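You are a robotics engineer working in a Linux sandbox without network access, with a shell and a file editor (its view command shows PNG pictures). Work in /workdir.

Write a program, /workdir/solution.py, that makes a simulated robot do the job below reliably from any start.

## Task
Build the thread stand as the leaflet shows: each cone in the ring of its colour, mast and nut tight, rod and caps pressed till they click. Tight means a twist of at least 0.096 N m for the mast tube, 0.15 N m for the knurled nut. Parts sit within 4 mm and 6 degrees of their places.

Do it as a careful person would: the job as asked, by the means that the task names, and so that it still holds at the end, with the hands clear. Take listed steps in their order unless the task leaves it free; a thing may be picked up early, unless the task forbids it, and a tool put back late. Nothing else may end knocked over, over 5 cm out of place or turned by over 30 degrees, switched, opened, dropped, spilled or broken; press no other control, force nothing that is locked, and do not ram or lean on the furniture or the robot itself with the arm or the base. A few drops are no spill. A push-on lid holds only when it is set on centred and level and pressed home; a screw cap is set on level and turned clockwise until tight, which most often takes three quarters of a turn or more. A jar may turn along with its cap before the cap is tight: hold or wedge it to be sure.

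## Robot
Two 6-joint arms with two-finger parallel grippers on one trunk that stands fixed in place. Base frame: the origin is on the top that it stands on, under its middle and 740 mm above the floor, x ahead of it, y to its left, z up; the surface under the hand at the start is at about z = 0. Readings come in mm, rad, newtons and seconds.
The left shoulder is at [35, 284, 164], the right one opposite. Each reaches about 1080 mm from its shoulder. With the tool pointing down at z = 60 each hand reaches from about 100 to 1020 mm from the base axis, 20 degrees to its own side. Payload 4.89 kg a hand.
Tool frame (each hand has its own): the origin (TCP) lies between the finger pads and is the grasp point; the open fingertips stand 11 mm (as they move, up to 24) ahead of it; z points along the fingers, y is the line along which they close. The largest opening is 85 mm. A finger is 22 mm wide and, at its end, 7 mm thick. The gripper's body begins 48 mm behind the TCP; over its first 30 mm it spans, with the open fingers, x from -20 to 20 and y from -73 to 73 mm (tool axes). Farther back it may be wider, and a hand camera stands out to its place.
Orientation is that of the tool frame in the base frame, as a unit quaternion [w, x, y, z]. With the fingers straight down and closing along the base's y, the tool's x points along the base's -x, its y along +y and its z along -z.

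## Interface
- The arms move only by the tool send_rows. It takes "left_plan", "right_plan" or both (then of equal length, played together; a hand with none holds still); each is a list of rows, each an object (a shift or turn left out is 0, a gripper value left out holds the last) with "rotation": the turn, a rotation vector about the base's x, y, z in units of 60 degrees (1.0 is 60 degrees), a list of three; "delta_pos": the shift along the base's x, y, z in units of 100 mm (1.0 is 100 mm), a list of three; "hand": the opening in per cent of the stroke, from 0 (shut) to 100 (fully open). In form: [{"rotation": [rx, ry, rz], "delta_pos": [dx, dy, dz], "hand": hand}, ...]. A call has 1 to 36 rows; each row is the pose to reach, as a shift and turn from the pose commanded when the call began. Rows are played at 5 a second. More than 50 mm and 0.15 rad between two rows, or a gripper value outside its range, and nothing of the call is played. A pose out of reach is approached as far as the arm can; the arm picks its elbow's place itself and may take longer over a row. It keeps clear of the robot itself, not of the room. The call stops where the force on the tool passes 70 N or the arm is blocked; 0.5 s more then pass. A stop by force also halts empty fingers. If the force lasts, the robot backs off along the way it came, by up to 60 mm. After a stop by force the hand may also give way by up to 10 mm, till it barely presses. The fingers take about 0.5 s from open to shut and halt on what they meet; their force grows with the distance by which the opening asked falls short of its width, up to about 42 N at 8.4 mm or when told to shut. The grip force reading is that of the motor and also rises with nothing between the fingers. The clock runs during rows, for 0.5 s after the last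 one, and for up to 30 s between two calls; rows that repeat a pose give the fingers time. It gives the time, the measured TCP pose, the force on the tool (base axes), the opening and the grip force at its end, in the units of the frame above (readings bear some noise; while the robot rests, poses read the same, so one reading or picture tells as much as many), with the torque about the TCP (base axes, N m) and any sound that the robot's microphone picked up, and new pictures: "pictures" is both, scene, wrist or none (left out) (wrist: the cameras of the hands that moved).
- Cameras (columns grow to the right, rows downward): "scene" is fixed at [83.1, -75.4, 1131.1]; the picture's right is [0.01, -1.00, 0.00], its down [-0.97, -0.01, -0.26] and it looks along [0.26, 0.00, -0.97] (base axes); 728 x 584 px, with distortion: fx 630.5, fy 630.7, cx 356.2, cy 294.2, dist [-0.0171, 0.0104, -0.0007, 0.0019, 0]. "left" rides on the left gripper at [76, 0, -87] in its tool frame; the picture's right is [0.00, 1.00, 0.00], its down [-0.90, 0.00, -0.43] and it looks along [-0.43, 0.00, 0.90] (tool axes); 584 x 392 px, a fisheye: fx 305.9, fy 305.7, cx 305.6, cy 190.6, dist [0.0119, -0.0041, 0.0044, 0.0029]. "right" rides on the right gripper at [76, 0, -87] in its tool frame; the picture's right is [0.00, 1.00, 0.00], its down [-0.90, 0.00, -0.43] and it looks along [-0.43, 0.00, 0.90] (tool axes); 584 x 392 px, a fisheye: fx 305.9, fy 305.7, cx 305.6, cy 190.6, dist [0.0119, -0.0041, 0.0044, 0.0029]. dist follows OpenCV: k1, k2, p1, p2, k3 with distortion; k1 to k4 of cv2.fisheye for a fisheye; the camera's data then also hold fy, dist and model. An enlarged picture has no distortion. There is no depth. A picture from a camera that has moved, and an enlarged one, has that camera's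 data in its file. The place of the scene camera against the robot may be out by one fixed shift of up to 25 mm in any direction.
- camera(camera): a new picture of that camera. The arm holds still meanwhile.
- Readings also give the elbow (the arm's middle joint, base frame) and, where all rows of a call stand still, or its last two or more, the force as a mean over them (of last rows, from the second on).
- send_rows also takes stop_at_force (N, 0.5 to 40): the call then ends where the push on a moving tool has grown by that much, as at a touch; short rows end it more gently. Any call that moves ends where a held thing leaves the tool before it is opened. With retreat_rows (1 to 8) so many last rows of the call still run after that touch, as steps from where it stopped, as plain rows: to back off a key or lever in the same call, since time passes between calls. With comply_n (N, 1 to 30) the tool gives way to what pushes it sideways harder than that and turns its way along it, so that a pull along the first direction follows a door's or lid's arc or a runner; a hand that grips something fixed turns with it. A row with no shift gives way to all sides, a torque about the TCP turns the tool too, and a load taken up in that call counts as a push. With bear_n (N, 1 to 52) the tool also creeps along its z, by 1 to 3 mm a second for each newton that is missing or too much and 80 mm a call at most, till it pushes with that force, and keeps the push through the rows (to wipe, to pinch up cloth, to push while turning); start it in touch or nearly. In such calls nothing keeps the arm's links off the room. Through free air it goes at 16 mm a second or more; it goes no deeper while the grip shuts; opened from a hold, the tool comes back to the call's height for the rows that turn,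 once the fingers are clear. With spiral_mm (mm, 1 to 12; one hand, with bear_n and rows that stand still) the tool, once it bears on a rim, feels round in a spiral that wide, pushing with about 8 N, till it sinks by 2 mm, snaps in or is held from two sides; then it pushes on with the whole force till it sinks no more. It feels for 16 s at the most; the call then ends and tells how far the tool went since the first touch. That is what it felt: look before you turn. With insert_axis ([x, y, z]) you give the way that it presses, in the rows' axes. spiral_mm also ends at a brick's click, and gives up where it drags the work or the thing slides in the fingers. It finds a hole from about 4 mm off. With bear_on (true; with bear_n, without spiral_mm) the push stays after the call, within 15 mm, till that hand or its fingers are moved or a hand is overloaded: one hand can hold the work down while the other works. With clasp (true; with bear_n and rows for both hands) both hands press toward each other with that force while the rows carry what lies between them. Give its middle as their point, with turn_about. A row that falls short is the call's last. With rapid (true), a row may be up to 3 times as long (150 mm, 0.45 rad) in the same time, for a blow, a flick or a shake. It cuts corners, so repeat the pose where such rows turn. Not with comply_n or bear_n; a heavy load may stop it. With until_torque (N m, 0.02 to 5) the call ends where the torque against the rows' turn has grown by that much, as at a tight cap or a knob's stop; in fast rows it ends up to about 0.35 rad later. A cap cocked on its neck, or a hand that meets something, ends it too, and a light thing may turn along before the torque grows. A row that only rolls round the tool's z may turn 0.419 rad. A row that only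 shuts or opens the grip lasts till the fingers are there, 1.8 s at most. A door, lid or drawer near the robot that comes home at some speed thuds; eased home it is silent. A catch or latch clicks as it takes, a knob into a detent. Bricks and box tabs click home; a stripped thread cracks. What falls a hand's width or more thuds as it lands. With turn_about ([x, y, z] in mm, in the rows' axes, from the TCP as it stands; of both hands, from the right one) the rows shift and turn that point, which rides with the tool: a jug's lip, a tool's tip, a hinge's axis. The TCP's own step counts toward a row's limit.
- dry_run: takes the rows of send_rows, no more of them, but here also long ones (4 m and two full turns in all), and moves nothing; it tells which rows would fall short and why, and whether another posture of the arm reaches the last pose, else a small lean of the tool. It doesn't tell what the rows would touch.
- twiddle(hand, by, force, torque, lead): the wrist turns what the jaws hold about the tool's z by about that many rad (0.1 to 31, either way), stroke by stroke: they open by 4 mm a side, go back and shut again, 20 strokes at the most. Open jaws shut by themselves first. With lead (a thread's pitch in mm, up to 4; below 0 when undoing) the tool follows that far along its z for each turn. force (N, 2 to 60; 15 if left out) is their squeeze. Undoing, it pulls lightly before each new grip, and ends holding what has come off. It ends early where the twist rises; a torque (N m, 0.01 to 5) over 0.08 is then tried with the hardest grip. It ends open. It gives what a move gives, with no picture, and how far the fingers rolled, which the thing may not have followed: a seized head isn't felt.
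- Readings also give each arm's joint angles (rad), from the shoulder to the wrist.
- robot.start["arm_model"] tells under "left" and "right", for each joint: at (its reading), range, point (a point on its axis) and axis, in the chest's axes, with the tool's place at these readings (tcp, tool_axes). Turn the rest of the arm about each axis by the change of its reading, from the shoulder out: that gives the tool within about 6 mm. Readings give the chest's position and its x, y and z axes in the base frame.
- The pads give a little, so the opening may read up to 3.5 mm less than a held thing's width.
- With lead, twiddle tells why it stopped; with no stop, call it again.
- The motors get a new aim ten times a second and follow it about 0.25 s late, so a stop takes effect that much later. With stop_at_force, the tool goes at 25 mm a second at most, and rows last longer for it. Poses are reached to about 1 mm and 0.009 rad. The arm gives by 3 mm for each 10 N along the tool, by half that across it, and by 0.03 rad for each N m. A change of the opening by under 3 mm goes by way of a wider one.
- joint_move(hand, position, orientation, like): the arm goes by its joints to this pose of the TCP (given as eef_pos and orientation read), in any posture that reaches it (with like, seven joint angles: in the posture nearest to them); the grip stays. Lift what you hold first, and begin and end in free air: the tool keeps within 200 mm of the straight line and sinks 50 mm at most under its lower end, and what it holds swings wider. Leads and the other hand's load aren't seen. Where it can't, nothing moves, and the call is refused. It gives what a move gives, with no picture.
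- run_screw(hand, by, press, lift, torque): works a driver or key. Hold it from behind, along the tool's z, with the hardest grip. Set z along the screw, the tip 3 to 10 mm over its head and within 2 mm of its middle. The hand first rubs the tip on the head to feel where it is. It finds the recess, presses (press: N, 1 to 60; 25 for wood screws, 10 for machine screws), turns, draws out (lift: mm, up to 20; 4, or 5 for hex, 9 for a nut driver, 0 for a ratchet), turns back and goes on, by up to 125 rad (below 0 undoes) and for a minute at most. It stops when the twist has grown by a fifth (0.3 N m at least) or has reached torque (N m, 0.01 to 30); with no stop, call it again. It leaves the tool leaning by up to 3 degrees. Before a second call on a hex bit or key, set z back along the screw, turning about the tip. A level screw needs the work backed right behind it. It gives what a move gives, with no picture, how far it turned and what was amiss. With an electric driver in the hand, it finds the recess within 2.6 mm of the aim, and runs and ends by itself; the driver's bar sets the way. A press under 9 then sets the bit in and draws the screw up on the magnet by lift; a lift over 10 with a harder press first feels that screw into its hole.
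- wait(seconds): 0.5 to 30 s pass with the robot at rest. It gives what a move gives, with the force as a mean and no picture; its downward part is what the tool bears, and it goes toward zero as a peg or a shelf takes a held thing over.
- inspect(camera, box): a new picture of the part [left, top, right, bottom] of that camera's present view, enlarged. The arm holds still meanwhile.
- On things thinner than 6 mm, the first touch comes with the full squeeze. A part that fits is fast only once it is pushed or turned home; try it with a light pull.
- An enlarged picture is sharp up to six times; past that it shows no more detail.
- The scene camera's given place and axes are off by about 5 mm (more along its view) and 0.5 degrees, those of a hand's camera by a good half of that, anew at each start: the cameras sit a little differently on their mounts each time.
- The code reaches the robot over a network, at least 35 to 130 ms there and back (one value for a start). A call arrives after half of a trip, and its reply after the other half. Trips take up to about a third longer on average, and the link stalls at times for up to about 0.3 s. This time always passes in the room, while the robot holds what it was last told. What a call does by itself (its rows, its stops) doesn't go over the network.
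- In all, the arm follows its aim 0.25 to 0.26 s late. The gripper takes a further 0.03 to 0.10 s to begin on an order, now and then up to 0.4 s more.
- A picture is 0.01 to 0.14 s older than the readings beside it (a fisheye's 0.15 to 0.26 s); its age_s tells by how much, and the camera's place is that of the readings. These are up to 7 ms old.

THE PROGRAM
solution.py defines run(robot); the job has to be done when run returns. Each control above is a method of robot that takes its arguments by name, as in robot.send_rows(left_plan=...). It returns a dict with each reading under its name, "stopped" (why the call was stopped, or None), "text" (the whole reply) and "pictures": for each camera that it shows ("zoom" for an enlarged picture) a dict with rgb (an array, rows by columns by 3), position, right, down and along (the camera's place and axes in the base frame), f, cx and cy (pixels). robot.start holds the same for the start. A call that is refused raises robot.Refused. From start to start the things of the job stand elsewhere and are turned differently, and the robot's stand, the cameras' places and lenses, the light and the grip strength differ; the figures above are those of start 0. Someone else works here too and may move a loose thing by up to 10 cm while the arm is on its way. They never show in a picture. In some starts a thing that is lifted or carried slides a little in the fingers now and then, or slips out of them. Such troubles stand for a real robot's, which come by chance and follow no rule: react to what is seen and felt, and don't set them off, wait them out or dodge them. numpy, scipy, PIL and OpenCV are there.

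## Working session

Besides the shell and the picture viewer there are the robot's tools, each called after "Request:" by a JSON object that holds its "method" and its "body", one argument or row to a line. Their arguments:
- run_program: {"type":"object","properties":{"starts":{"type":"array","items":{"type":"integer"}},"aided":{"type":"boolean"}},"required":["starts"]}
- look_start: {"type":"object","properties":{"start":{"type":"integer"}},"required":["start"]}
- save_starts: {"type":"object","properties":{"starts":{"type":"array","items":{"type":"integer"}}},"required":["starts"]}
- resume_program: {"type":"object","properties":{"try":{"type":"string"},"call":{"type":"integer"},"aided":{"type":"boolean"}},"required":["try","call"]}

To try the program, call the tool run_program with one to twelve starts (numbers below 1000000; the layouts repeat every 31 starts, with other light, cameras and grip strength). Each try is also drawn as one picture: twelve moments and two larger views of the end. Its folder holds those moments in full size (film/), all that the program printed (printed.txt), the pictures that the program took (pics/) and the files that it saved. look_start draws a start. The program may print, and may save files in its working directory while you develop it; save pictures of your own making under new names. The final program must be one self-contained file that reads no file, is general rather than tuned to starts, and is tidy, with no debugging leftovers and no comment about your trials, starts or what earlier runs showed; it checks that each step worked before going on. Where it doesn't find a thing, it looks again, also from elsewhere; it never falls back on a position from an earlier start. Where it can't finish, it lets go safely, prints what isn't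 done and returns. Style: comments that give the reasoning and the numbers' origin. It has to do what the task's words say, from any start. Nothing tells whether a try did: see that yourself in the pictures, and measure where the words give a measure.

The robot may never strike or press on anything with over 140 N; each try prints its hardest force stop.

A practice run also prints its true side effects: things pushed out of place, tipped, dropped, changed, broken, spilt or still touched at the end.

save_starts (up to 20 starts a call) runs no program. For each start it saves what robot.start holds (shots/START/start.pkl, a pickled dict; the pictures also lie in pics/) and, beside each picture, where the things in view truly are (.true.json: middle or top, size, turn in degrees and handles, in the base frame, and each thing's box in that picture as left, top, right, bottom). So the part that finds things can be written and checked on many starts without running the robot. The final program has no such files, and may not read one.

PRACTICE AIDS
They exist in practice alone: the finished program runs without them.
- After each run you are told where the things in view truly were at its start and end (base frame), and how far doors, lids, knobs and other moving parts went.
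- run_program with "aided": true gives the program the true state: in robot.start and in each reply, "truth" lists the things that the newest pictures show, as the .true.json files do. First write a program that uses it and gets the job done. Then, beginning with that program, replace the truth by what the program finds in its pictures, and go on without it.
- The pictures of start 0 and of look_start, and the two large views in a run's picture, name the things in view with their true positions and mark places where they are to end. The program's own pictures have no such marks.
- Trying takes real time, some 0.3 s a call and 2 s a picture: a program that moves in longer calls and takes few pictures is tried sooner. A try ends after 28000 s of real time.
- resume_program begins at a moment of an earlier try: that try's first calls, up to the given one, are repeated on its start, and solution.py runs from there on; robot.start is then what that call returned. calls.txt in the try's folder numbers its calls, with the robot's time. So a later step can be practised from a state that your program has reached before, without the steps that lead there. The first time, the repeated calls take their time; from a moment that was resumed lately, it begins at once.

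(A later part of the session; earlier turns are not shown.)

View /tmp/m.png

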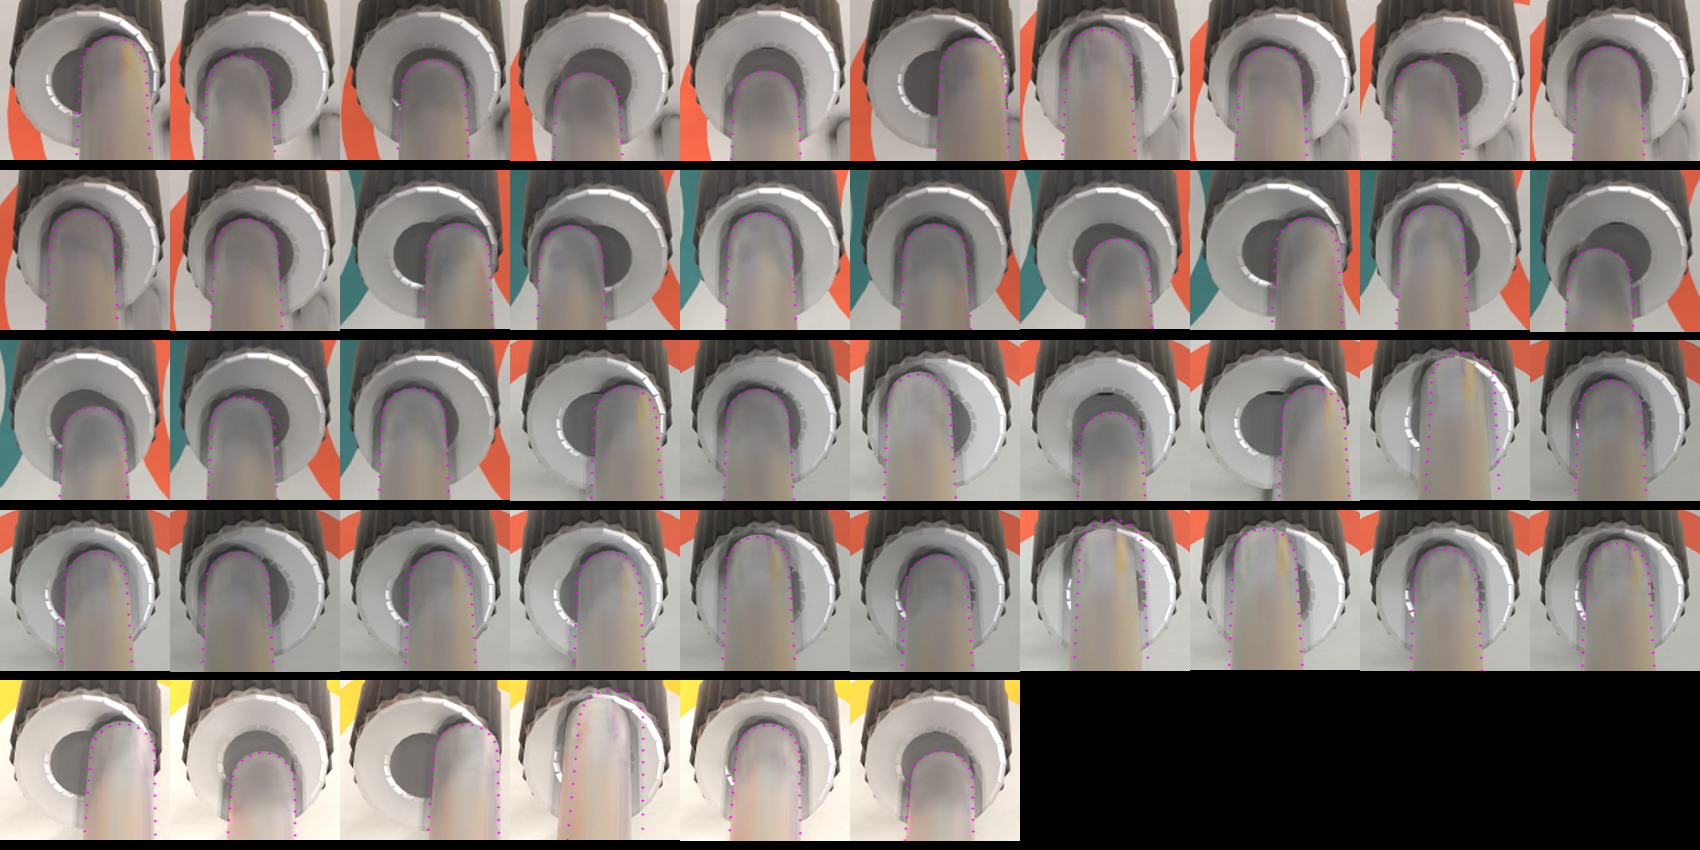

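```bash
cd /workdir; cat dev/p/p4_find*.py
```

```text
# --------------------------------------------------------------- finding things

def find_bench(views):
    """Place the bench by its two grey trays, which are far less red than the wood round them."""
    cell = 3.0
    outside = np.abs(level_grid((0, 0), (174, 174), cell, 0)).max(-1) - (Bench.TRAY_HALF - 4)  # a 4 mm wooden rim
    pattern = (np.clip(outside / cell, -1, 1) * (np.abs(outside) < 24)).astype(np.float32)
    pattern[pattern > 0] *= -pattern[pattern < 0].sum() / pattern[pattern > 0].sum()
    score = 0
    for view in views:
        grid, colours, seen = view.plan((390, 0), (390, 900), cell, TRAY_TOP)
        warmth = log_colours(colours) @ [2, 0, -1]
        sides = np.clip((warmth - np.percentile(warmth[seen], (8, 70)).mean()) / 0.2, -1, 1) * seen
        score = score + cv2.filter2D(sides, -1, pattern, borderType=cv2.BORDER_CONSTANT) / np.abs(pattern).sum()
    # They are sought as a pair, about 580 mm apart, and then each by itself.
    apart = int(580 / cell)
    pair = score[:, apart:] + score[:, :-apart]
    row, column = np.unravel_index(np.argmax(pair), pair.shape)
    trays = [grid.reshape(-1, 3)[np.argmax(score * (norm(grid - grid[row, about_at]) < 110))]
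             for about_at in (column + apart, column)]
    return Bench(np.array(trays)) if pair.max() > 0.8 else None


def spots(view, kind):
    """Pixels at the middle of spots of the kind's colour and size, the clearest first."""
    zoom = min(1.0, 0.4 / view.scale(view.on_level(view.size / 2, kind.spot[2])))
    scale = zoom * view.scale(view.on_level(view.size / 2, kind.spot[2]))
    small = likeness(cv2.resize(view.rgb, None, fx=zoom, fy=zoom, interpolation=cv2.INTER_AREA), kind.colour)
    inside, outside = [cv2.GaussianBlur(small, (0, 0), share * kind.radius * scale) for share in (0.5, 0.15)]
    beyond = (min(kind.span, 2.1 * kind.radius) + 8) * scale
    around = [ndimage.shift(outside, way[:2] * beyond, order=0, mode='nearest') for way in circle(10)]
    contrast = inside - np.sort(around, 0)[-4]  # a neighbour may fill three of the ten directions
    peaks = (contrast == ndimage.maximum_filter(contrast, int(1.5 * kind.radius * scale))) & (contrast > 0.17)
    return (np.argwhere(peaks)[np.argsort(-contrast[peaks]), ::-1] + 0.5) / zoom - 0.5


def sweep(shape, view, seeds, reach):
    """Slide each seed pose over the table to where the picture's edges run as the shape's do; the best first."""
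    level = np.median(shape.edges(view, seeds[0]).points[:, 2])
    places = np.array([carry(seed, shape.middle)[0, :2] for seed in seeds])
    room = int(shape.span) + 30
    grid, colours, seen = view.plan((places.min(0) + places.max(0)) / 2, np.ptp(places, axis=0) / 2 + reach + room,
                                    1.0, level)
    # Directions are doubled, so that the two senses of an edge count alike.
    along_x, along_y = np.gradient(cv2.GaussianBlur(log_colours(colours), (0, 0), 0.7), axis=(0, 1))
    field = ((along_x + 1j * along_y) ** 2).sum(-1)
    field *= seen / (np.abs(field) + 0.003)
    field = cv2.GaussianBlur(np.dstack([field.real, field.imag]).astype(np.float32), (0, 0), 0.8)
    found = []
    for seed, place in zip(seeds, places):
        edges = shape.edges(view, seed)
        points, beside = [view.on_level(view.project(edges.points + out), level)[:, :2] for out in (0, edges.normals)]
        doubled = (unit(beside - points) @ [1, 1j]) ** 2 * edges.lengths / edges.lengths.sum()
        pattern = np.zeros((2 * room + 1, 2 * room + 1, 2), np.float32)
        np.add.at(pattern, tuple(np.clip(np.rint(points - place).astype(int) + room, 0, 2 * room).T),
                  np.c_[doubled.real, doubled.imag])
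        x, y = np.maximum(np.rint(place - grid[0, 0, :2] - reach - room).astype(int), 0)
        scores = cv2.matchTemplate(field[x:, y:][:2 * (reach + room), :2 * (reach + room)], pattern, cv2.TM_CCORR)
        if abs(seed[2, 2]) < 0.2:  # a long straight rim fits a lying part too, but just as well a bit farther along
            widened, along = ndimage.maximum_filter(scores, 3), 0.7 * shape.span * seed[:2, 2]
            scores -= 0.7 * np.maximum(*[ndimage.shift(widened, way * along, order=0, cval=0.5) for way in (1, -1)])
        i, j = np.unravel_index(np.argmax(scores), scores.shape)
        found.append((scores.max(), shifted(seed, np.r_[grid[x + i + room, y + j + room, :2] - place, 0])))
    return [pose for score, pose in sorted(found, key=lambda entry: -entry[0]) if score > 0.12]


def fit_base(views, pose, solids, reach, calibrate=None):
    """The base's pose from its rings and spindles, and the least support that one of the views gives it."""
    prior = frame(pose[:3, 3] * [1, 1, 0], about(2, np.arctan2(pose[1, 0], pose[0, 0])))
    doubt = (50, 50, 5, 0.003, 0.003, 1) if calibrate else (50, 50, 1, 0.005, 0.005, 1)
    pose = fit(BASE, views, prior, np.geomspace(reach, 3, 4), prior, doubt, 'ring', calibrate, solids)
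    pose = fit(BASE, views, pose, (2, 1.5, 1, 0.7), prior, doubt, None, calibrate, solids)
    return pose, min(borne_out * (in_sight > 0.08) for borne_out, in_sight in
                     (support(BASE, view, pose, solids) for view in views))


def ring_colours(view, pose):
    """The order of the four colours round the base that fits the picture best."""
    seen = view.sees(carry(pose, RINGS))
    names = [[colour_name(rgb) for rgb in ring[shown]] for ring, shown in zip(view.colours(carry(pose, RINGS)), seen)]
    return max(itertools.permutations(COLOURS),
               key=lambda order: sum(np.sqrt(ring.count(colour)) for ring, colour in zip(names, order)))


def loose_doubt(kind, pose, bench):
    """A loose part may lie anywhere, but its height and tilt are known, unless it lies or spans an edge."""
    upward = np.abs(pose[2, :3])
    play = 0.6 if upward[2] > 0.99 and bench.even(pose[:3, 3], kind.sprawl + 10) else 3.0
    lever = kind.sprawl if upward[2] > 0.5 else np.array([kind.span, kind.span, kind.sprawl])
    return np.r_[1 / (upward / play + 0.02), 1 / ((1 - upward) * lever / play + 1)]


def close_fit(kind, views, pose, prior, doubt, solids=()):
    """The last, fine part of a fit. Ribs and wires, 2 mm thick, catch only from near: they get several starts."""
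    reaches = (1.3, 1.3) if kind.wires else (3, 2, 1.3)
    spins = np.arange(-2, 3) * 3.3 / kind.sprawl * (0.5 if kind.wires else 1) if kind.period else [0.0]
    options = [(fit(kind, views, pose @ spun, reaches, prior @ spun, doubt, solids=solids), prior @ spun)
               for spun in frame(axes=about(2, spins))]
    pose, prior = max(options, key=lambda option: len(options) > 1 and support(kind, views[-1], option[0])[0])
    return fit(kind, views, pose, (1.3, 0.8, 0.6), prior, doubt, solids=solids)


def has_colour(kind, view, pose):
    if kind in (MAST, ROD) and pose[2, 2] < 0.9:
        # Lying metal mirrors the ceiling: its log of red over blue stays under 0.25, while wood's is over 0.35.
        flanks = carry(pose, np.outer(np.arange(5, kind.height, 5), UP)) + 2.2 * circle(6)[:, None]
        return np.median(log_colours(view.colours(flanks)) @ [1, 0, -1], 1).max() < 0.31
    edges = kind.edges(view, pose)
    edges = pick_edges(edges, (edges.paint > 0) & view.sees(edges.points))
    if len(edges.points) < 4:
        return not kind.colour
    inside, outside = [view.colours(edges.points + out * edges.normals) for out in (-2.5, 2.5)]
    name = colour_name(np.median(inside, 0))
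    right = name in ('grey', 'wood') if kind.colour in ('black', 'white') else name == kind.colour
    return right and np.median(likeness(inside, kind.colour) - likeness(outside, kind.colour)) > 0.08


def find_kind(kind, view, bench, solids, fallen=False, last_seen=None):
    """The parts of a kind that a view shows; `fallen` also looks for ones that are not upright."""
    found = []
    spins = frame(axes=about(2, np.arange(0, kind.period or 0.1, 0.16)))

    def judge(pose, prior):
        pose = close_fit(kind, [view], pose, prior, loose_doubt(kind, prior, bench))
        borne_out, in_sight = support(kind, view, pose, solids)
        bottom = carry(pose, kind.points)[:, 2].min()
        enough = 0.6
        if kind in (MAST, ROD) and pose[2, 2] < 0.9:
            # From afar it shows but faintly. Unlike a tray's rim, it fits worse when slid along itself.
            enough = max(0.6 if view.scale(pose[:3, 3]) > 1.6 else 0.42,
                         *(support(kind, view, pose @ frame(way * UP))[0] + 0.15 for way in (-45, 45)))
        elif kind in (MAST, ROD) and norm(pose[:3, 3] - bench.block(kind.name)) > 35:
            # Away from its block it seldom stands, and from straight above any round thing looks like it.
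            enough = 0.8 if bench.holds(pose[:3, 3], 5) and angle_between(view.eye - pose[:3, 3], UP) > 0.1 else 1.0
        if borne_out > enough and in_sight > 0.55 and -9 < bottom < BASE_TOP + 18 and has_colour(kind, view, pose):
            # Seen from one side, a flat part also fits fairly well when tilted: upright has the benefit.
            found.append(Part(kind, pose, borne_out * in_sight ** 0.3 - 0.07 * (pose[2, 2] < 0.995)))
        return borne_out

    def resting_at(pixel, tilt, heading):
        spot = carry(kind.resting(0 * UP, tilt, heading), kind.spot)[0]
        level = bench.level(view.on_level(pixel, spot[2]))
        return kind.resting(view.on_level(pixel, level + spot[2]) - spot, tilt, heading)

    def settle_on(pixel, tilts, headings):
        """Judge the two resting poses that, drawn to a spot's outline, match it best."""
        options = []
        for tilt, heading in itertools.product(tilts, headings):
            prior = resting_at(pixel, tilt, heading)
            pose = fit(kind, [view], prior, kind.span * np.array([0.5, 0.3, 0.15, 0.1]), prior,
                       loose_doubt(kind, prior, bench), kind.colour)
            options.append((outline_match(kind, view, pose), pose, prior))
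        options.sort(key=lambda option: -option[0])
        return max([judge(pose, prior) for match, pose, prior in options[:2] if match > 0.5], default=0.0)

    def sweep_twice(seeds, reach, turns):
        for rough in sweep(kind, view, seeds, reach)[:8]:
            middle = carry(rough, kind.middle)[0]
            if bench.level(middle) == BASE_TOP:  # the seeds lie lower than that
                rough = shifted(rough, (view.eye - middle) * (BASE_TOP - TRAY_TOP / 2) / (view.eye - middle)[2])
            finer = turned_about(rough, carry(rough, kind.middle)[0], about(2, turns))
            for pose in sweep(kind, view, finer, 12 if rough[2, 2] > 0.9 else 60)[:1]:
                if judge(pose, pose) > 0.85:
                    return

    def doubtful():
        return not any(part.merit > 0.75 for part in found)

    if last_seen is not None:
        for pose in sweep(kind, view, last_seen @ spins, 15)[:1]:
            judge(pose, pose)
    if not kind.colour:  # bare metal mirrors its surroundings and is known by its edges alone
        if kind is not GUIDE and view.sees(bench.block(kind.name)[None] + UP * kind.height)[0]:
            sweep_twice([kind.resting(bench.block(kind.name))], 25, [0.0])
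        centre = view.on_level(view.size / 2, TRAY_TOP / 2)
        reach = min(280, int(0.55 * view.size[0] / view.scale(centre)))
        if kind is GUIDE or (fallen and doubtful()):
            sweep_twice([kind.resting(centre, sum(kind.fallen), heading)
                         for heading in np.arange(0, kind.period or 2 * np.pi, 0.06)],
                        reach, np.linspace(-0.06, 0.06, 9))
        if kind is not GUIDE and fallen and doubtful():  # it may stand on its foot, or its block may have been moved
            places = level_grid(centre[:2], (reach, reach), 40, 0).reshape(-1, 3)
            places[:, 2] = bench.level(places)
            sweep_twice([kind.resting(place) for place in places], 22, [0.0])
        return distinct(found)[:1]
    headings = np.arange(10) * np.pi / 5
    for rank, pixel in enumerate(spots(view, kind)):
        place = view.on_level(pixel, kind.spot[2] / 2)
        names = map(colour_name, view.colours(place + 0.6 * kind.radius * circle(8)))
        if not (bench.holds(place, -20) and view.sees(place[None])[0]) or (
                kind.colour in COLOURS and kind.colour not in names):
            continue
        best = settle_on(pixel, [0.0], [0.0])
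        if 0.4 < best < 0.85:  # it may lean on an edge
            best = max(best, settle_on(pixel, [0.3], headings))
        if best < 0.75 and (fallen or kind in CONES.values()):
            best = max(best, settle_on(pixel, kind.fallen, headings))
        if fallen and best < 0.75 and (best > 0.4 or rank == 0):  # shadows spoil its outline: go by all edges
            for tilt in (0.0, 0.2, 0.4, *kind.fallen):
                seeds = [resting_at(pixel, tilt, heading) @ spin
                         for heading in np.arange(16 if 0 < tilt < 3 else 1) * np.pi / 8 for spin in spins]
                for pose in sweep(kind, view, seeds, 15)[:2 if len(seeds) > 8 else 1]:
                    judge(pose, pose)
    return found


def distinct(parts):
    """Of parts that claim the same place, keep the best."""
    kept = []
    for part in sorted(parts, key=lambda part: -part.merit):
        if all(norm(part.middle - other.middle) > 0.7 * (part.kind.radius + other.kind.radius)
               and other.distance(part.middle) > 0 for other in kept):
            kept.append(part)
    return kept


def best_fit(kind, views, starts, doubt, solids=(), good=0.88):
    """Fit from one start after the other until the views bear the result out well."""
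    best = Part(kind, starts[0], 0.0)
    for start in starts:
        # A cone's windings offer many false edges, so its coloured outline is sought first.
        pose = fit(kind, views, start, (7, 4) * (kind in CONES.values()), start, doubt, kind.colour, solids=solids)
        pose = close_fit(kind, views, pose, start, doubt, solids)
        supports = [support(kind, view, pose, solids)[0] for view in views]
        merit = (min(supports) + np.mean(supports)) / 2
        if merit > best.merit + 0.02:
            best = Part(kind, pose, merit)
        if best.merit > good:
            break
    return best
```

```bash
cd /workdir; cat dev/p/p7a*.py
```

```text
# ---------------------------------------------------------- keeping track of things

SURE, LOST = 0.65, 0.0  # merits; shadows and the leaflet's drawings reach about 0.6


class Scout(Cell):
    """Finds bench, base and loose parts, and finds them again when they have moved."""

    def look_round(self):
        """Find the bench and the cones; returns the pictures, each with the hand that took it.

        While nothing is known, each hand only rises, draws in and rolls; its arm does not swing.
        """
        views = []
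        for rolls in ((-1.5, 1.5), (2.9, 0.0)):
            for hand in self.hands:
                heading, lift, elbow, _, _, roll = hand.joints
                reach = min(UPPER_ARM * np.sin(lift) + FOREARM * np.sin(lift + elbow), 320)
                lift = np.arcsin((reach - FOREARM * np.sin(1.2)) / UPPER_ARM)
                poses = arm_links(hand.side, np.array([[heading, lift, 1.2 - lift, 1.2, np.pi / 2, turn]
                                                       for turn in (roll, *rolls)]))[0]
                for via, pose in zip(poses, poses[1:]):
                    hand.play(as_rows(joint_path(hand.side, [hand.aim, via, pose]), ROW_SHIFT))
                    views.append((hand, hand.picture()))
            self.bench = find_bench([view for _, view in views])
            if self.bench:
                for _, view in views:
                    self.take_in(view, CONES.values())
                return views
        raise Trouble('the trays are not to be seen')

    def survey(self, first_views):
        """Calibrate both cameras, place the bench again with that knowledge, and find all loose parts."""
        self.use(self.right)
        self.use(self.left)
        for hand, view in first_views:
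            view.correct(hand.correction)
        self.bench.trays = (find_bench([view for _, view in first_views]) or self.bench).trays
        self.search(set(ORDER))

    def use(self, hand):
        """Get the other arm out of the way; before its first use, calibrate this hand's camera."""
        self.give_way(hand)
        if hand.calibrated:
            return
        # The mount is out by some mm and tenths of a degree. Views of the base from
        # four sides agree only under the true mount.
        self.find_stand(hand)
        rings = carry(self.stand.pose, RINGS).reshape(-1, 3)
        views = [self.look_at(hand, rings, 35, distance, slant, hand.side * bearing) for distance, slant, bearing in
                 ((370, 0.55, 0.4), (300, 0.1, -0.4), (370, 0.55, -1.3), (370, 0.4, -2.4))]
        solids = [solid for part in self.parts for solid in part.solids]
        pose, borne_out = fit_base(views, self.stand.pose, solids, 14, calibrate=hand)
        if borne_out < 0.75:
            hand.correction = np.zeros(6)
            raise Trouble(f'the {hand.name} pictures of the base disagree')
        hand.calibrated, self.stand.pose, self.stand.colours = True, pose, ring_colours(views[1], pose)

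    def screens(self, hand):
        """What may hide the base from a hand's camera."""
        return self.obstacles() + (Part(hand.held, hand.pose @ hand.hold).solids if hand.held else [])

    def find_stand(self, hand):
        """Look for the base round where it was, or between the trays: from above, then from the sides."""
        around = self.stand.pose if self.stand else frame(self.bench.middle - [40, 0, 0])
        for slant, bearing, reach in ((0.0, None, 130), (0.35, -1.5 * hand.side, 200), (0.35, 0.0, 260)):
            view = self.look_at(hand, around[:3, 3] + 110 * circle(16) + UP * 20, reach, 500, slant, bearing)
            seeds = around @ frame(axes=about(2, np.arange(-np.pi / 4, np.pi / 4, 0.04)))
            for pose in sweep(BASE, view, seeds, reach)[:5]:
                known, self.bench.stand = self.stand, self.stand or Stand(pose)
                self.stand.pose = pose
                if self.measure_stand(hand, view):
                    self.match_colours(view)
                    return
                self.stand.pose, self.bench.stand = around, known
        raise Trouble('the base is not to be seen')

    def match_colours(self, view):
        """The base's outline repeats every quarter turn; the colours tell which spindle is which."""
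        if self.stand.colours:
            seen = np.array(ring_colours(view, self.stand.pose))
            quarters = max(range(4), key=lambda k: (np.roll(seen, -k) == self.stand.colours).sum())
            self.stand.pose = self.stand.pose @ frame(axes=about(2, quarters * np.pi / 2))

    def measure_stand(self, hand, view):
        """Correct the base's pose by a picture; False if it is not within some mm of where it was."""
        pose, borne_out = fit_base([view], self.stand.pose, self.screens(hand), 6)
        if borne_out > 0.7:
            self.stand.pose = pose
        return borne_out > 0.7

    def still_loose(self, kind):
        return ORDER.count(kind) - [entry[0] for entry in self.stand.on_pins].count(kind)

    def missing(self, kind):
        return sum(part.kind is kind and part.merit >= SURE for part in self.parts) < self.still_loose(kind)

    def take_in(self, view, kinds=None, fallen=(), last_seen=None):
        """Bring the list of loose parts up to date with a picture; returns those that it shows."""
        kinds = kinds or [kind for kind in dict.fromkeys(ORDER) if self.still_loose(kind)]
        fixed = self.bench.furniture() + (self.stand.uprights() if self.stand else [])
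        shown = [find_kind(kind, view, self.bench, fixed, *(True, last_seen) * (kind in fallen)) for kind in kinds]
        shown = distinct([part for part in sum(shown, []) if not (self.stand and self.stand.claims(part))])

        def outdated(part):
            in_sight = support(part.kind, view, part.pose, self.obstacles(without=part))[1]
            return part.kind in kinds and in_sight > 0.85 and view.scale(part.middle) > 1

        self.parts = distinct(shown + [part for part in self.parts if not outdated(part)])
        return shown

    def search(self, kinds, fallen=(), lost_at=None):
        """Picture the table piece by piece until no part of these kinds is missing.

        A piece that stays hidden gets three tries, the second with the far hand.
        """
        cells = level_grid(self.bench.middle[:2], (400, 720), 40, 10).reshape(-1, 3)
        covered = self.bench.furniture() + PEDESTALS[1] + PEDESTALS[-1]
        cells = cells[self.bench.holds(cells, 15) & (gap(cells[:, None], np.zeros(1), covered) > 10)]
        near = norm(cells[:, None] - cells) < 185
        centre, spread = (self.bench.middle, 700) if lost_at is None else (lost_at, 120)
        likely, tries = np.exp(-norm((cells - centre)[:, :2]) / spread), np.zeros(len(cells))
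        hand = max(self.hands, key=lambda hand: norm(hand.aim[:3, 3] - self.park_pose(hand)[:3, 3]))
        while any(map(self.missing, kinds)) and (tries < 3).any():
            sides = np.where(cells[:, 1] > self.bench.middle[1] / 2, 1, -1) * np.where(tries == 1, -1, 1)
            weights = likely * (tries < 3) * 0.1 ** tries * np.where(sides == hand.side, 1, 0.25)
            patch = near[np.argmax(near @ weights)] & (tries < 3)
            hand = self.left if (weights * sides)[patch].sum() > 0 else self.right
            tries[patch] += 1
            self.arrangement = ARRANGEMENTS[int(tries[patch].min() == 2)]
            try:
                self.use(hand)
                view = self.look_at(hand, cells[patch], 70, 520, 0.1 + 0.15 * (tries[patch].min() - 1))
            except Trouble:
                continue
            shown = self.take_in(view, fallen=fallen)
            tries[view.sees(cells[:, None] + 22 * circle(4)).all(1) & ~hidden_by(self.obstacles(), view.eye, cells)] = 3
            for part in shown:
                if part.kind in fallen and part.merit < SURE and part in self.parts and self.missing(part.kind):
                    with contextlib.suppress(Trouble):
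                        self.look_again(hand, part)
        self.parts = [part for part in self.parts if part.merit > LOST]

    def lose(self, part):
        """Mark a part as lost; until it has been sought, the arms keep clear of where it was."""
        self.parts = [other for other in self.parts if other is not part] + [Part(part.kind, part.pose, LOST)]

    def seek(self, kind):
        """Look for what was lost, and for a part of the kind if none is known."""
        for lost in [part for part in self.parts if part.merit == LOST]:
            self.search([lost.kind], [lost.kind], lost.middle)
        if not any(part.kind is kind for part in self.parts):
            self.search([kind], [kind])

    def choose(self, kind):
        """The loose part of a kind to take next: the one nearest to the base."""
        parts = [part for part in self.parts if part.kind is kind]
        if not parts:
            raise Trouble(f'no {kind.name} is to be seen')
        costs = [norm(part.middle - self.stand.pose[:3, 3]) / 30 - 30 * part.merit for part in parts]
        return parts[np.argmin(costs + self.variety(len(parts)))]

    def look_again(self, hand, part):
        """A close look at a part and its neighbours: the part as it lies now, and the picture."""
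        slant = 0.4 * part.pose[2, 2] if part.kind in (MAST, ROD) else 0.0  # seen end on, they are mere dots
        view = self.look_at(hand, part.points, max(100 - part.kind.sprawl, 50), 250 + part.kind.height / 2, slant)
        self.parts.remove(part)
        found = [other for other in self.take_in(view, None, [part.kind], part.pose) if other.kind is part.kind]
        if not found:
            self.lose(part)
            raise Trouble(f'the {part.kind.name} is no longer where it was')
        part = min(found, key=lambda other: norm(other.middle - part.middle))
        return self.replace(part), view

    def replace(self, part):
        """Enter a part in the list in place of whatever was thought to lie there."""
        self.parts = [other for other in self.parts if len(distinct([part, other])) == 2] + [part]
        return part

    def pin_down(self, part, views):
        """A part's height and tilt from two pictures taken from different sides."""
        starts = [part.pose]
        if part.pose[2, 2] > 0.85:
            upright = turned_about(part.pose, part.middle, swing(part.pose[:3, 2], UP))
            starts = [upright, part.pose, *turned_about(upright, part.middle, rotation(0.3 * circle(6)))]
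        doubt, solids = (3, 3, 3, 0.05, 0.05, 0.1), self.obstacles(without=part)
        found = best_fit(part.kind, views, starts, doubt, solids)
        if part.kind is NUT and found.pose[2, 2] > 0.85:  # on its head it shows all the same edges, and its boss too
            flipped = found.pose @ frame(20 * UP, about(0, np.pi))
            found = max(found, best_fit(NUT, views, [flipped], doubt, solids), key=lambda option: option.merit)
        if found.merit < 0.55:
            self.lose(part)
            raise Trouble(f'the {part.kind.name} has moved between two pictures')
        if part.kind.height < 50 and found.pose[2, 2] > np.cos(0.07):  # any edge here would tilt it by more
            pose = turned_about(found.pose, found.middle, swing(found.pose[:3, 2], UP))
            sunk = self.bench.level(pose[None, :3, 3])[0] - pose[2, 3]
            found = Part(part.kind, shifted(pose, UP * np.clip(sunk, 0, 3)), found.merit)
        return self.replace(found)

    def measure_hold(self, hand):
        """Find the held part's pose in the fingers; it may have slid, or pivoted between them."""
        kind = hand.held

        def look(margin=10, slides=(0,), pivots=(0, 0.03), needed=0.6):
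            view = hand.picture(with_margin(carry(hand.pose @ hand.hold, kind.sparse), margin))
            tool, pinch = hand.pose_in(view), UP * (fingertip(hand.opening) - 6)
            moves = np.array(list(itertools.product(slides, slides, np.unique(np.outer(pivots, (-1, 1))))))
            starts = [tool @ shifted(turned_about(hand.hold, pinch, about(1, pivot)), (x, 0, z))
                      for x, z, pivot in moves[np.argsort(norm(moves * [1, 1, 40]))]]
            # Pointing away from the camera, a part shows few edges, and the slit between the fingers mimics those.
            shut = arm_balls(hand.side, tool, 0.0)
            shown = [edges.lengths @ (view.sees(edges.points) & ~behind(shut, view.eye, edges.points))
                     for edges in (kind.edges(view, pose) for pose in starts)]
            starts = [pose for pose, length in zip(starts, shown) if length >= 0.6 * shown[0]]
            found = best_fit(kind, [view], starts, (1.5, 1.5, 1.5, 0.04, 0.04, 0.1))
            if found.merit > needed:
                hand.hold = np.linalg.inv(tool) @ found.pose
            return found.merit

        if look() > (0.79 if kind.colour else 0.74):  # bare metal mirrors its background, so its edges are weaker
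            return
        for pivots, needed in (((0, 0.1, 0.2), 0.6), ((0, 0.35, 0.55, 0.8, 1.1, 1.4), 0.75)):  # far pivots are rare
            look(40, (0, -5, 5, -10, 10), pivots, needed)
            if look() > 0.6:
                return
        raise Trouble(f'the {kind.name} is not to be made out in the fingers')
```

```bash
cd /workdir; cat dev/p/p8*.py
```

```text
# ------------------------------------------------------------------- the assembly

# Pitch, the most turns it can take, the twist that has to be felt and that of a last tug. The task wants
# 0.096 and 0.15 N m, and readings scatter by 0.025. The mast's tug is the harder, as it has to bear the nut's.
Thread = namedtuple('Thread', 'pitch turns twist tug')
THREADS = {MAST: Thread(1.25, 6, 0.17, 0.24), NUT: Thread(1.0, 10, 0.19, 0.2)}
PRESSED = (CAP, ROD)
SQUARE = 0.06  # a part that leans less than this in the fingers can be turned by the wrist


class Builder(Handler):
    """Puts the parts on the stand, one after the other."""

    def __init__(self, robot):
        super().__init__(robot)
        self.under_way = None  # (hand, kind, place) of a part that may be on its pin but is not yet checked
        self.fast = False  # whether that part has clicked or come tight
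        self.to_do = list(ORDER)

    @property
    def clicked(self):
        """Whether the latest cap or rod was heard to click, and not to pop out again."""
        return bool(self.sounds) and self.sounds[-1] != 'pop'

    def askew(self, axes):
        """The turn that brings the eyelets of a guide with these axes over the spindles."""
        return wrap(turn_of(self.stand.pose[:3, :3] @ axes.T)[2], GUIDE.period)

    def line_up(self, hand):
        """Measure part and pin from close by. Returns the place, and the tool pose that sets the foot on the pin."""
        kind, just_seen = hand.held, False
        for _ in range(4):
            seating = self.replan(self.plan_seating, hand, self.obstacles())
            if seating is None:
                raise Trouble(f'the {kind.name} cannot be fitted as it is held')
            self.travel(hand, seating.hover)
            self.measure_hold(hand)
            top = self.stand.at(seating.place, SEATS[kind].pin)[:3, 3]
            view = hand.picture(with_margin(np.vstack([*carry(self.stand.pose, RINGS), top]), 12))
            if not (self.measure_stand(hand, view) or just_seen):
                # If it is found where it was, it only does not show past the held part.
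                before = self.stand.pose
                self.find_stand(hand)
                just_seen = norm(self.stand.pose[:3, 3] - before[:3, 3]) < 3
                continue
            held = (hand.aim @ hand.hold)[:3, :3]
            turn = swing(held[:, 2], UP)
            if kind is NUT and hand.hold[2, 2] < -np.cos(SQUARE):  # it is about the tool's axis that it will be turned
                turn = swing(-hand.aim[:3, 2], UP)
            if kind is GUIDE:  # it ends up about a degree farther anticlockwise once the nut is tight
                turn = about(2, self.askew(turn @ held) - 0.02) @ turn
            if norm(turn_of(turn)) < 0.1:
                top, tool = self.measure_pin(hand, seating.place), frame(axes=turn) @ hand.aim
                return seating.place, shifted(tool, top - (tool @ hand.hold)[:3, 3])
        raise Trouble(f'the {kind.name} and its pin do not come into line')

    def measure_pin(self, hand, place, view=None):
        """The top of the pin for the held part, from an enlarged picture of that end if it shows."""
        kind = hand.held
        top = self.stand.at(place, SEATS[kind].pin)
        if kind is MAST or kind in CONES.values():  # the stud is level with the rings; a cone's mouth is wide
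            return top[:3, 3]
        shape = {ROD: MAST, GUIDE: ROD, NUT: ROD}.get(kind, SPINDLE_TIP)
        prior = top if shape is SPINDLE_TIP else self.stand.at(place, SEATS[shape].home)
        view = view or hand.picture(with_margin(top[None, :3, 3] - 8 * UP, 22))
        screens = self.screens(hand)
        pose = fit(shape, [view], prior, (2.5, 1.5, 1, 0.6), prior, (1, 1, 0.4, 0.005, 0.005, 0.01), solids=screens)
        return (pose @ np.linalg.inv(prior) @ top if support(shape, view, pose, screens)[0] > 0.6 else top)[:3, 3]

    def sight_foot(self, hand):
        """Where the rod's foot stands on the mast, from the mouth's middle; None if it does not show.

        The foot's near rim is known by the dark shadow that hugs it.
        """
        view = hand.picture(with_margin(hand.foot[None], 18))
        mouth = self.measure_pin(hand, Stand.CENTRE, view)
        rim = circle(40)[circle(40) @ (view.eye - mouth) > 0]
        places = level_grid(view.on_level(view.project(hand.foot), mouth[2])[:2], (5, 5), 0.2, mouth[2]).reshape(-1, 3)
        inside, outside = [log_colours(view.colours(places[:, None] + radius * rim)).mean(-1) for radius in (3.6, 4.4)]
        scores = np.clip((inside - outside) / 0.25, -1, 1).mean(1)
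        foot = places[np.argmax(scores)]
        if scores.max() < 0.5 or not view.sees(foot + 5 * rim).all():
            return None
        tool = hand.pose_in(view)
        rod = tool @ hand.hold
        rod = turned_about(rod, tool[:3, 3], swing(rod[:3, 3] - tool[:3, 3], foot - tool[:3, 3]))
        hand.hold = np.linalg.inv(tool) @ frame(foot, rod[:3, :3])
        return foot - mouth

    def touch(self, hand, tool, offset):
        """Come down lightly at an offset from a pose; returns the offset at the end, and whether it touched."""
        seat = SEATS[hand.held]
        hand.line(shifted(tool, offset + 6 * UP), step=20)
        hand.rest()
        touched = hand.line(shifted(tool, offset - min(seat.pin - seat.touch + 4, 12) * UP), step=3, stop_at_force=4)
        return hand.pose[:3, 3] - tool[:3, 3], touched

    def peck(self, hand, tool, tries):
        """Feel for the pin with light touches; a sideways rub would push or tip the loose base.

        The hole catches within about 1.1 mm. Each miss makes the places round it less likely.
        """
        kind, seat = hand.held, SEATS[hand.held]
        offsets = level_grid((0, 0), (4, 4), 0.25, 0).reshape(-1, 3)
        belief = (1 + (norm(offsets) / 1.5) ** 2) ** -2

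        def catches(misses):
            return np.exp(-(norm(misses[..., :2]) / 1.1) ** 4)

        def misjudged(offset, guess):
            """The rod pivots a little in the fingers at each miss, so its foot is looked at each time."""
            seen = self.sight_foot(hand) if kind is ROD else None
            return guess if seen is None else offset - seen

        if kind in (MAST, ROD, NUT):
            # A touch beside the hole first tells the exact height. The camera sees the part obliquely,
            # so each mm that it has misjudged goes with a share of that along the tool's x.
            offset, touched = self.touch(hand, tool, 4.5 * tool[:3, 1])
            if not touched:
                return False
            slant = UP + (0.2 if kind is ROD else 0.7) * tool[:3, 0] * [1, 1, 0]
            tool = shifted(tool, misjudged(offset, offset[2] * slant))
            hand.shift(5 * UP)
        for _ in range(tries):
            offset, _ = self.touch(hand, tool, offsets[np.argmax(catches(offsets[:, None] - offsets) @ belief)])
            if -offset[2] > min(5, (seat.pin - seat.touch) / 2):
                return True
            sideways = hand.force * [1, 1, 0]
            error = misjudged(offset, 0.0)
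            tool, offset = shifted(tool, error), offset - error
            belief *= 1 - 0.85 * catches(offsets - offset)
            if norm(sideways) > 2.5:  # the pin's bevel has caught the hole's edge, and shows the way
                belief += 3 * belief.max() * catches(offsets - offset - 0.5 * unit(sideways))
            hand.shift(5 * UP)
        return False

    def feed(self, hand):
        """Get the held part started on its pin."""
        kind = hand.held
        for tries in (4, 10, 16):
            place, tool = self.line_up(hand)
            above = shifted(tool, UP * (hand.aim[2, 3] - tool[2, 3]))
            hand.line(above, step=25)
            self.under_way, self.fast = (hand, kind, place), False
            if kind in PRESSED:
                self.sounds.clear()
            self.stand.on_pins.append((kind, place))
            if self.peck(hand, tool, tries):
                return
            hand.line(above, step=25)
            self.forget()
        raise Trouble(f'the {kind.name} does not go on its pin')

    def forget(self):
        self.stand.on_pins.remove(self.under_way[1:])
        self.under_way = None

    def lower(self, hand):
        """Take the part down its pin until it meets its seat, or as far as the hand can go."""
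        kind = hand.held
        way = self.stand.pose[2, 3] + SEATS[kind].touch - (hand.aim @ hand.hold)[2, 3]
        goal = shifted(hand.aim, UP * min(way, 0))
        goal[2, 3] = release_height(kind, goal)
        for force in (5, 8, 12):
            touched = hand.line(goal if kind in (PAD, HOLDER) else shifted(goal, -6 * UP), step=4, stop_at_force=force)
            if hand.pose[2, 3] < goal[2, 3] + 3.5 or kind in THREADS:
                break
        else:
            raise Trouble(f'the {kind.name} sticks {hand.pose[2, 3] - goal[2, 3]:.0f} mm short of its seat')
        if kind in (PAD, HOLDER, GUIDE):  # two stop short of their seat, and the third may slide up in the fingers
            touched = touched or self.measure_stand(hand, hand.picture())
        if not (touched or kind in PRESSED and self.clicked):
            raise Trouble(f'the {kind.name} went down beside its pin')

    def press(self, hand):
        """Push, at about 2 N for each mm, until the click or up to 30 N.

        The push is eased but never undone: the least pull would pop the part off again.
        """
        for push in (5, 4, 4, 4):
            hand.shift(-push * UP, step=2)
            if self.clicked or hand.force[2] > 24:
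                break
        hand.shift(UP * max(hand.pose[2, 3] - 2 - hand.aim[2, 3], 0))
        return self.clicked

    def screw(self, hand):
        """Turn the held part until it is tight; False if it is not held squarely enough, or never comes tight."""
        kind, hold = hand.held, hand.hold
        if hold[2, 2] > -np.cos(SQUARE) or abs(carry(hold, UP * GRIPS[kind][0].lowest)[0, 0]) > 3.5:
            return False
        thread, hand.held = THREADS[kind], None
        for _ in range(thread.turns // 2):
            if kind is NUT and not self.clicked:  # the rod has popped out and would turn along
                hand.set_opening(0)
                self.press(hand)
            reply = hand.twiddle(by=4 * np.pi, force=25, torque=thread.twist, lead=thread.pitch)
            if 'torque asked' in (reply['stopped'] or ''):
                hand.twiddle(by=0.4, force=25, torque=thread.tug, lead=thread.pitch)
                return True
        return False

    def secure(self, hand):
        """Bring the held part, which is on its pin, home, and let go of it."""
        kind = hand.held
        self.lower(hand)
        if kind in PRESSED:
            self.fast = self.press(hand)
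        else:
            self.fast = kind not in THREADS or self.screw(hand)
        self.let_go(hand)

    def inspect_seat(self, hand, kind, place):
        """The part as it sits on its pin; None if pictures from three sides do not show it there."""
        seat, bearing = SEATS[kind], None
        play = 2.0 if kind in CONES.values() else 0.5
        spins = sorted(np.arange(-5, 6) * 0.14, key=abs) if kind is GUIDE else [0.0]
        for _ in range(3):
            rings = carry(self.stand.pose, RINGS)
            view = self.look_at(hand, self.stand.part(kind, place).points, 15, 240, 0.4, bearing, rings)
            if not self.measure_stand(hand, view):
                self.find_stand(hand)
            starts = [self.stand.at(place, height) @ frame(axes=about(2, spin))
                      for height in np.arange(seat.home, seat.pin, 6) for spin in spins]
            found = best_fit(kind, [view], starts, (play, play, 3, 0.025, 0.025, 0.1),
                             self.obstacles(without=(kind, place)), good=0.75)
            if found.merit > 0.55:
                return found
            bearing = np.arctan2(view.axes[1, 2], view.axes[0, 2]) + 2.1
        return None

    def grip_on_pin(self, hand, part):
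        grip = GRIPS[part.kind][0]
        count, opening = 4 if part.kind is GUIDE else 16, grip.width + 16
        upright = turned_about(part.pose, carry(part.pose, UP * grip.lowest)[0], swing(part.pose[:3, 2], UP))
        poses = upright @ tool_on(grip, np.arange(count) * 2 * np.pi / count)
        above = shifted(poses, 60 * UP)
        room = self.least_room(hand, [poses, above], opening, self.obstacles() + self.parked(hand.other))
        best = np.argmin(self.effort(hand, poses) + self.strain(hand, poses) + 5 * np.maximum(8 - room, 0))
        self.travel(hand, above[best], opening)
        self.close_on(hand, part, poses[best], grip.width)

    def add(self, kind):
        """One attempt at a step, from wherever the last one left off."""
        if self.under_way is None:
            hand = next((hand for hand in self.hands if hand.held), None)
            start_afresh = self.setbacks % 2 == 0 and kind not in (MAST, ROD)
            if hand and (hand.held is not kind or hand.makeshift is not None or start_afresh):
                self.set_down(hand)
            if not (hand and hand.held):
                self.seek(kind)
                self.make_room(kind)
                hand = self.fetch(kind)
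            self.feed(hand)
            self.secure(hand)
        hand, _, place = self.under_way
        for again in (True, False):
            part = self.inspect_seat(hand, kind, place)
            if part is None:
                self.lose(self.stand.part(kind, place))
                self.forget()
                raise Trouble(f'the {kind.name} is not on its pin')
            # A pad or holder that hangs on its spindle is taken home by the cone.
            too_high = part.pose[2, 3] - self.stand.at(place, SEATS[kind].home)[2, 3]
            if kind in (PAD, HOLDER) or (too_high < 3 and (self.fast or kind is GUIDE or kind in CONES.values())):
                return
            if again:
                self.grip_on_pin(hand, part)
                self.secure(hand)
        raise Trouble(f'the {kind.name} is not home')

    def in_the_way(self, part):
        """Whether a loose part lies over the rings, or stands where an arm's heel has to pass."""
        on_base = (np.abs(carry(np.linalg.inv(self.stand.pose), part.points)[:, :2]) < 80).all(1).any()
        headings = np.arange(-1.1, 1.2, 0.05)
        return on_base or any(self.heel_gaps(hand, headings, part.solids).min() < 0 for hand in self.hands)

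    def make_room(self, kind):
        """Set aside what is in the way; after some setbacks, try without."""
        for _ in range(4 * (self.setbacks < 4)):
            others = [part for part in self.parts if part.kind is not kind]
            if not any(self.set_aside(part) for part in others if self.in_the_way(part)):
                break

    def recover(self):
        """After a setback, bring the hands up into free air."""
        for hand in self.hands:
            slipped, hand.slipped = hand.slipped, None
            if slipped:
                if not self.under_way:  # else it is looked for on its pin first
                    self.lose(slipped)
                hand.set_opening(min(hand.width + LET_GO, WIDEST))
            if self.under_way and hand.held:
                rise = self.stand.top() + 20 - hand.foot[2]
                if hand.shift(rise * UP, step=5, stop_at_force=7):  # it is fast on its pin
                    self.let_go(hand)
                else:
                    self.forget()
            self.rise(hand)

    def persist(self, step, *arguments):
        """Attempt a step until it works. A picture or a plan too poor to compute with is a setback like any other."""
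        self.barred = []
        for self.setbacks in range(9):
            try:
                if self.setbacks:
                    self.recover()
                return step(*arguments)
            except (Trouble, ValueError, IndexError, cv2.error) as trouble:
                print(f'setback: {trouble}')
        raise Trouble('nine attempts failed')

    def next_kind(self):
        """The leaflet's order. It leaves the cones free: those in the way go first, lying ones last."""
        cones = [part for part in self.parts if part.kind in CONES.values() and part.kind in self.to_do]
        if self.to_do[0] in CONES.values() and cones:
            return max(cones, key=lambda part: round(part.pose[2, 2]) + self.in_the_way(part)).kind
        return self.to_do[0]

    def align_guide(self, hand):
        """The nut may have dragged the guide round and clamped it askew.

        Undoing the nut would unscrew the mast. Instead the rod, with guide and nut
        on it, is drawn out of its click (at about 8 N), turned and pressed home again.
        """
        for _ in range(4):
            guide = self.inspect_seat(hand, GUIDE, Stand.CENTRE)
            if guide is None:
                break
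            askew = self.askew(guide.pose[:3, :3])
            if abs(askew) < np.radians(5) and self.clicked:  # 6 degrees are allowed; a picture tells it to 0.5
                return
            self.grip_on_pin(hand, self.stand.part(NUT, Stand.CENTRE))
            try:
                for _ in range(6):
                    if self.clicked:
                        hand.shift(2 * UP)
                        hand.rest()
                if not self.clicked:
                    hand.line(turned_about(hand.aim, hand.foot, about(2, askew)))
                    self.press(hand)
            finally:
                if hand.held:
                    self.let_go(hand)
        raise Trouble('the guide is not fixed with its eyelets over the spindles')

    def build(self):
        self.persist(self.survey, self.persist(self.look_round))
        while self.to_do:
            kind = self.next_kind()
            self.persist(self.add, kind)
            (hand, _, _), self.under_way = self.under_way, None
            self.to_do.remove(kind)
            print(f'{kind.name} is in place')
        self.persist(self.align_guide, hand)

    def withdraw(self):
        """Put down what is still held, at the last resort right where it is, and fold the arms away."""
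        def unload(hand):
            self.recover()
            if hand.held and self.setbacks < 5:
                self.set_down(hand)
            elif hand.held:
                hand.shift(-hand.foot[2] * UP, step=5, stop_at_force=5)
                self.let_go(hand)

        steps = [(unload, hand) for hand in self.hands] + [(self.park, hand, OUTWARD) for hand in self.hands]
        for step, hand, *rest in steps:
            try:
                self.persist(step, hand, *rest)
            except Trouble as trouble:
                print(f'The {hand.name} hand could not withdraw: {trouble}.')


def run(robot):
    builder = Builder(robot)
    try:
        builder.build()
        print('The thread stand is built.')
    except Trouble as trouble:
        print(f'Stopped: {trouble}. Not in place:', ', '.join(kind.name for kind in builder.to_do) or 'guide')
    if builder.stand:
        builder.withdraw()
```

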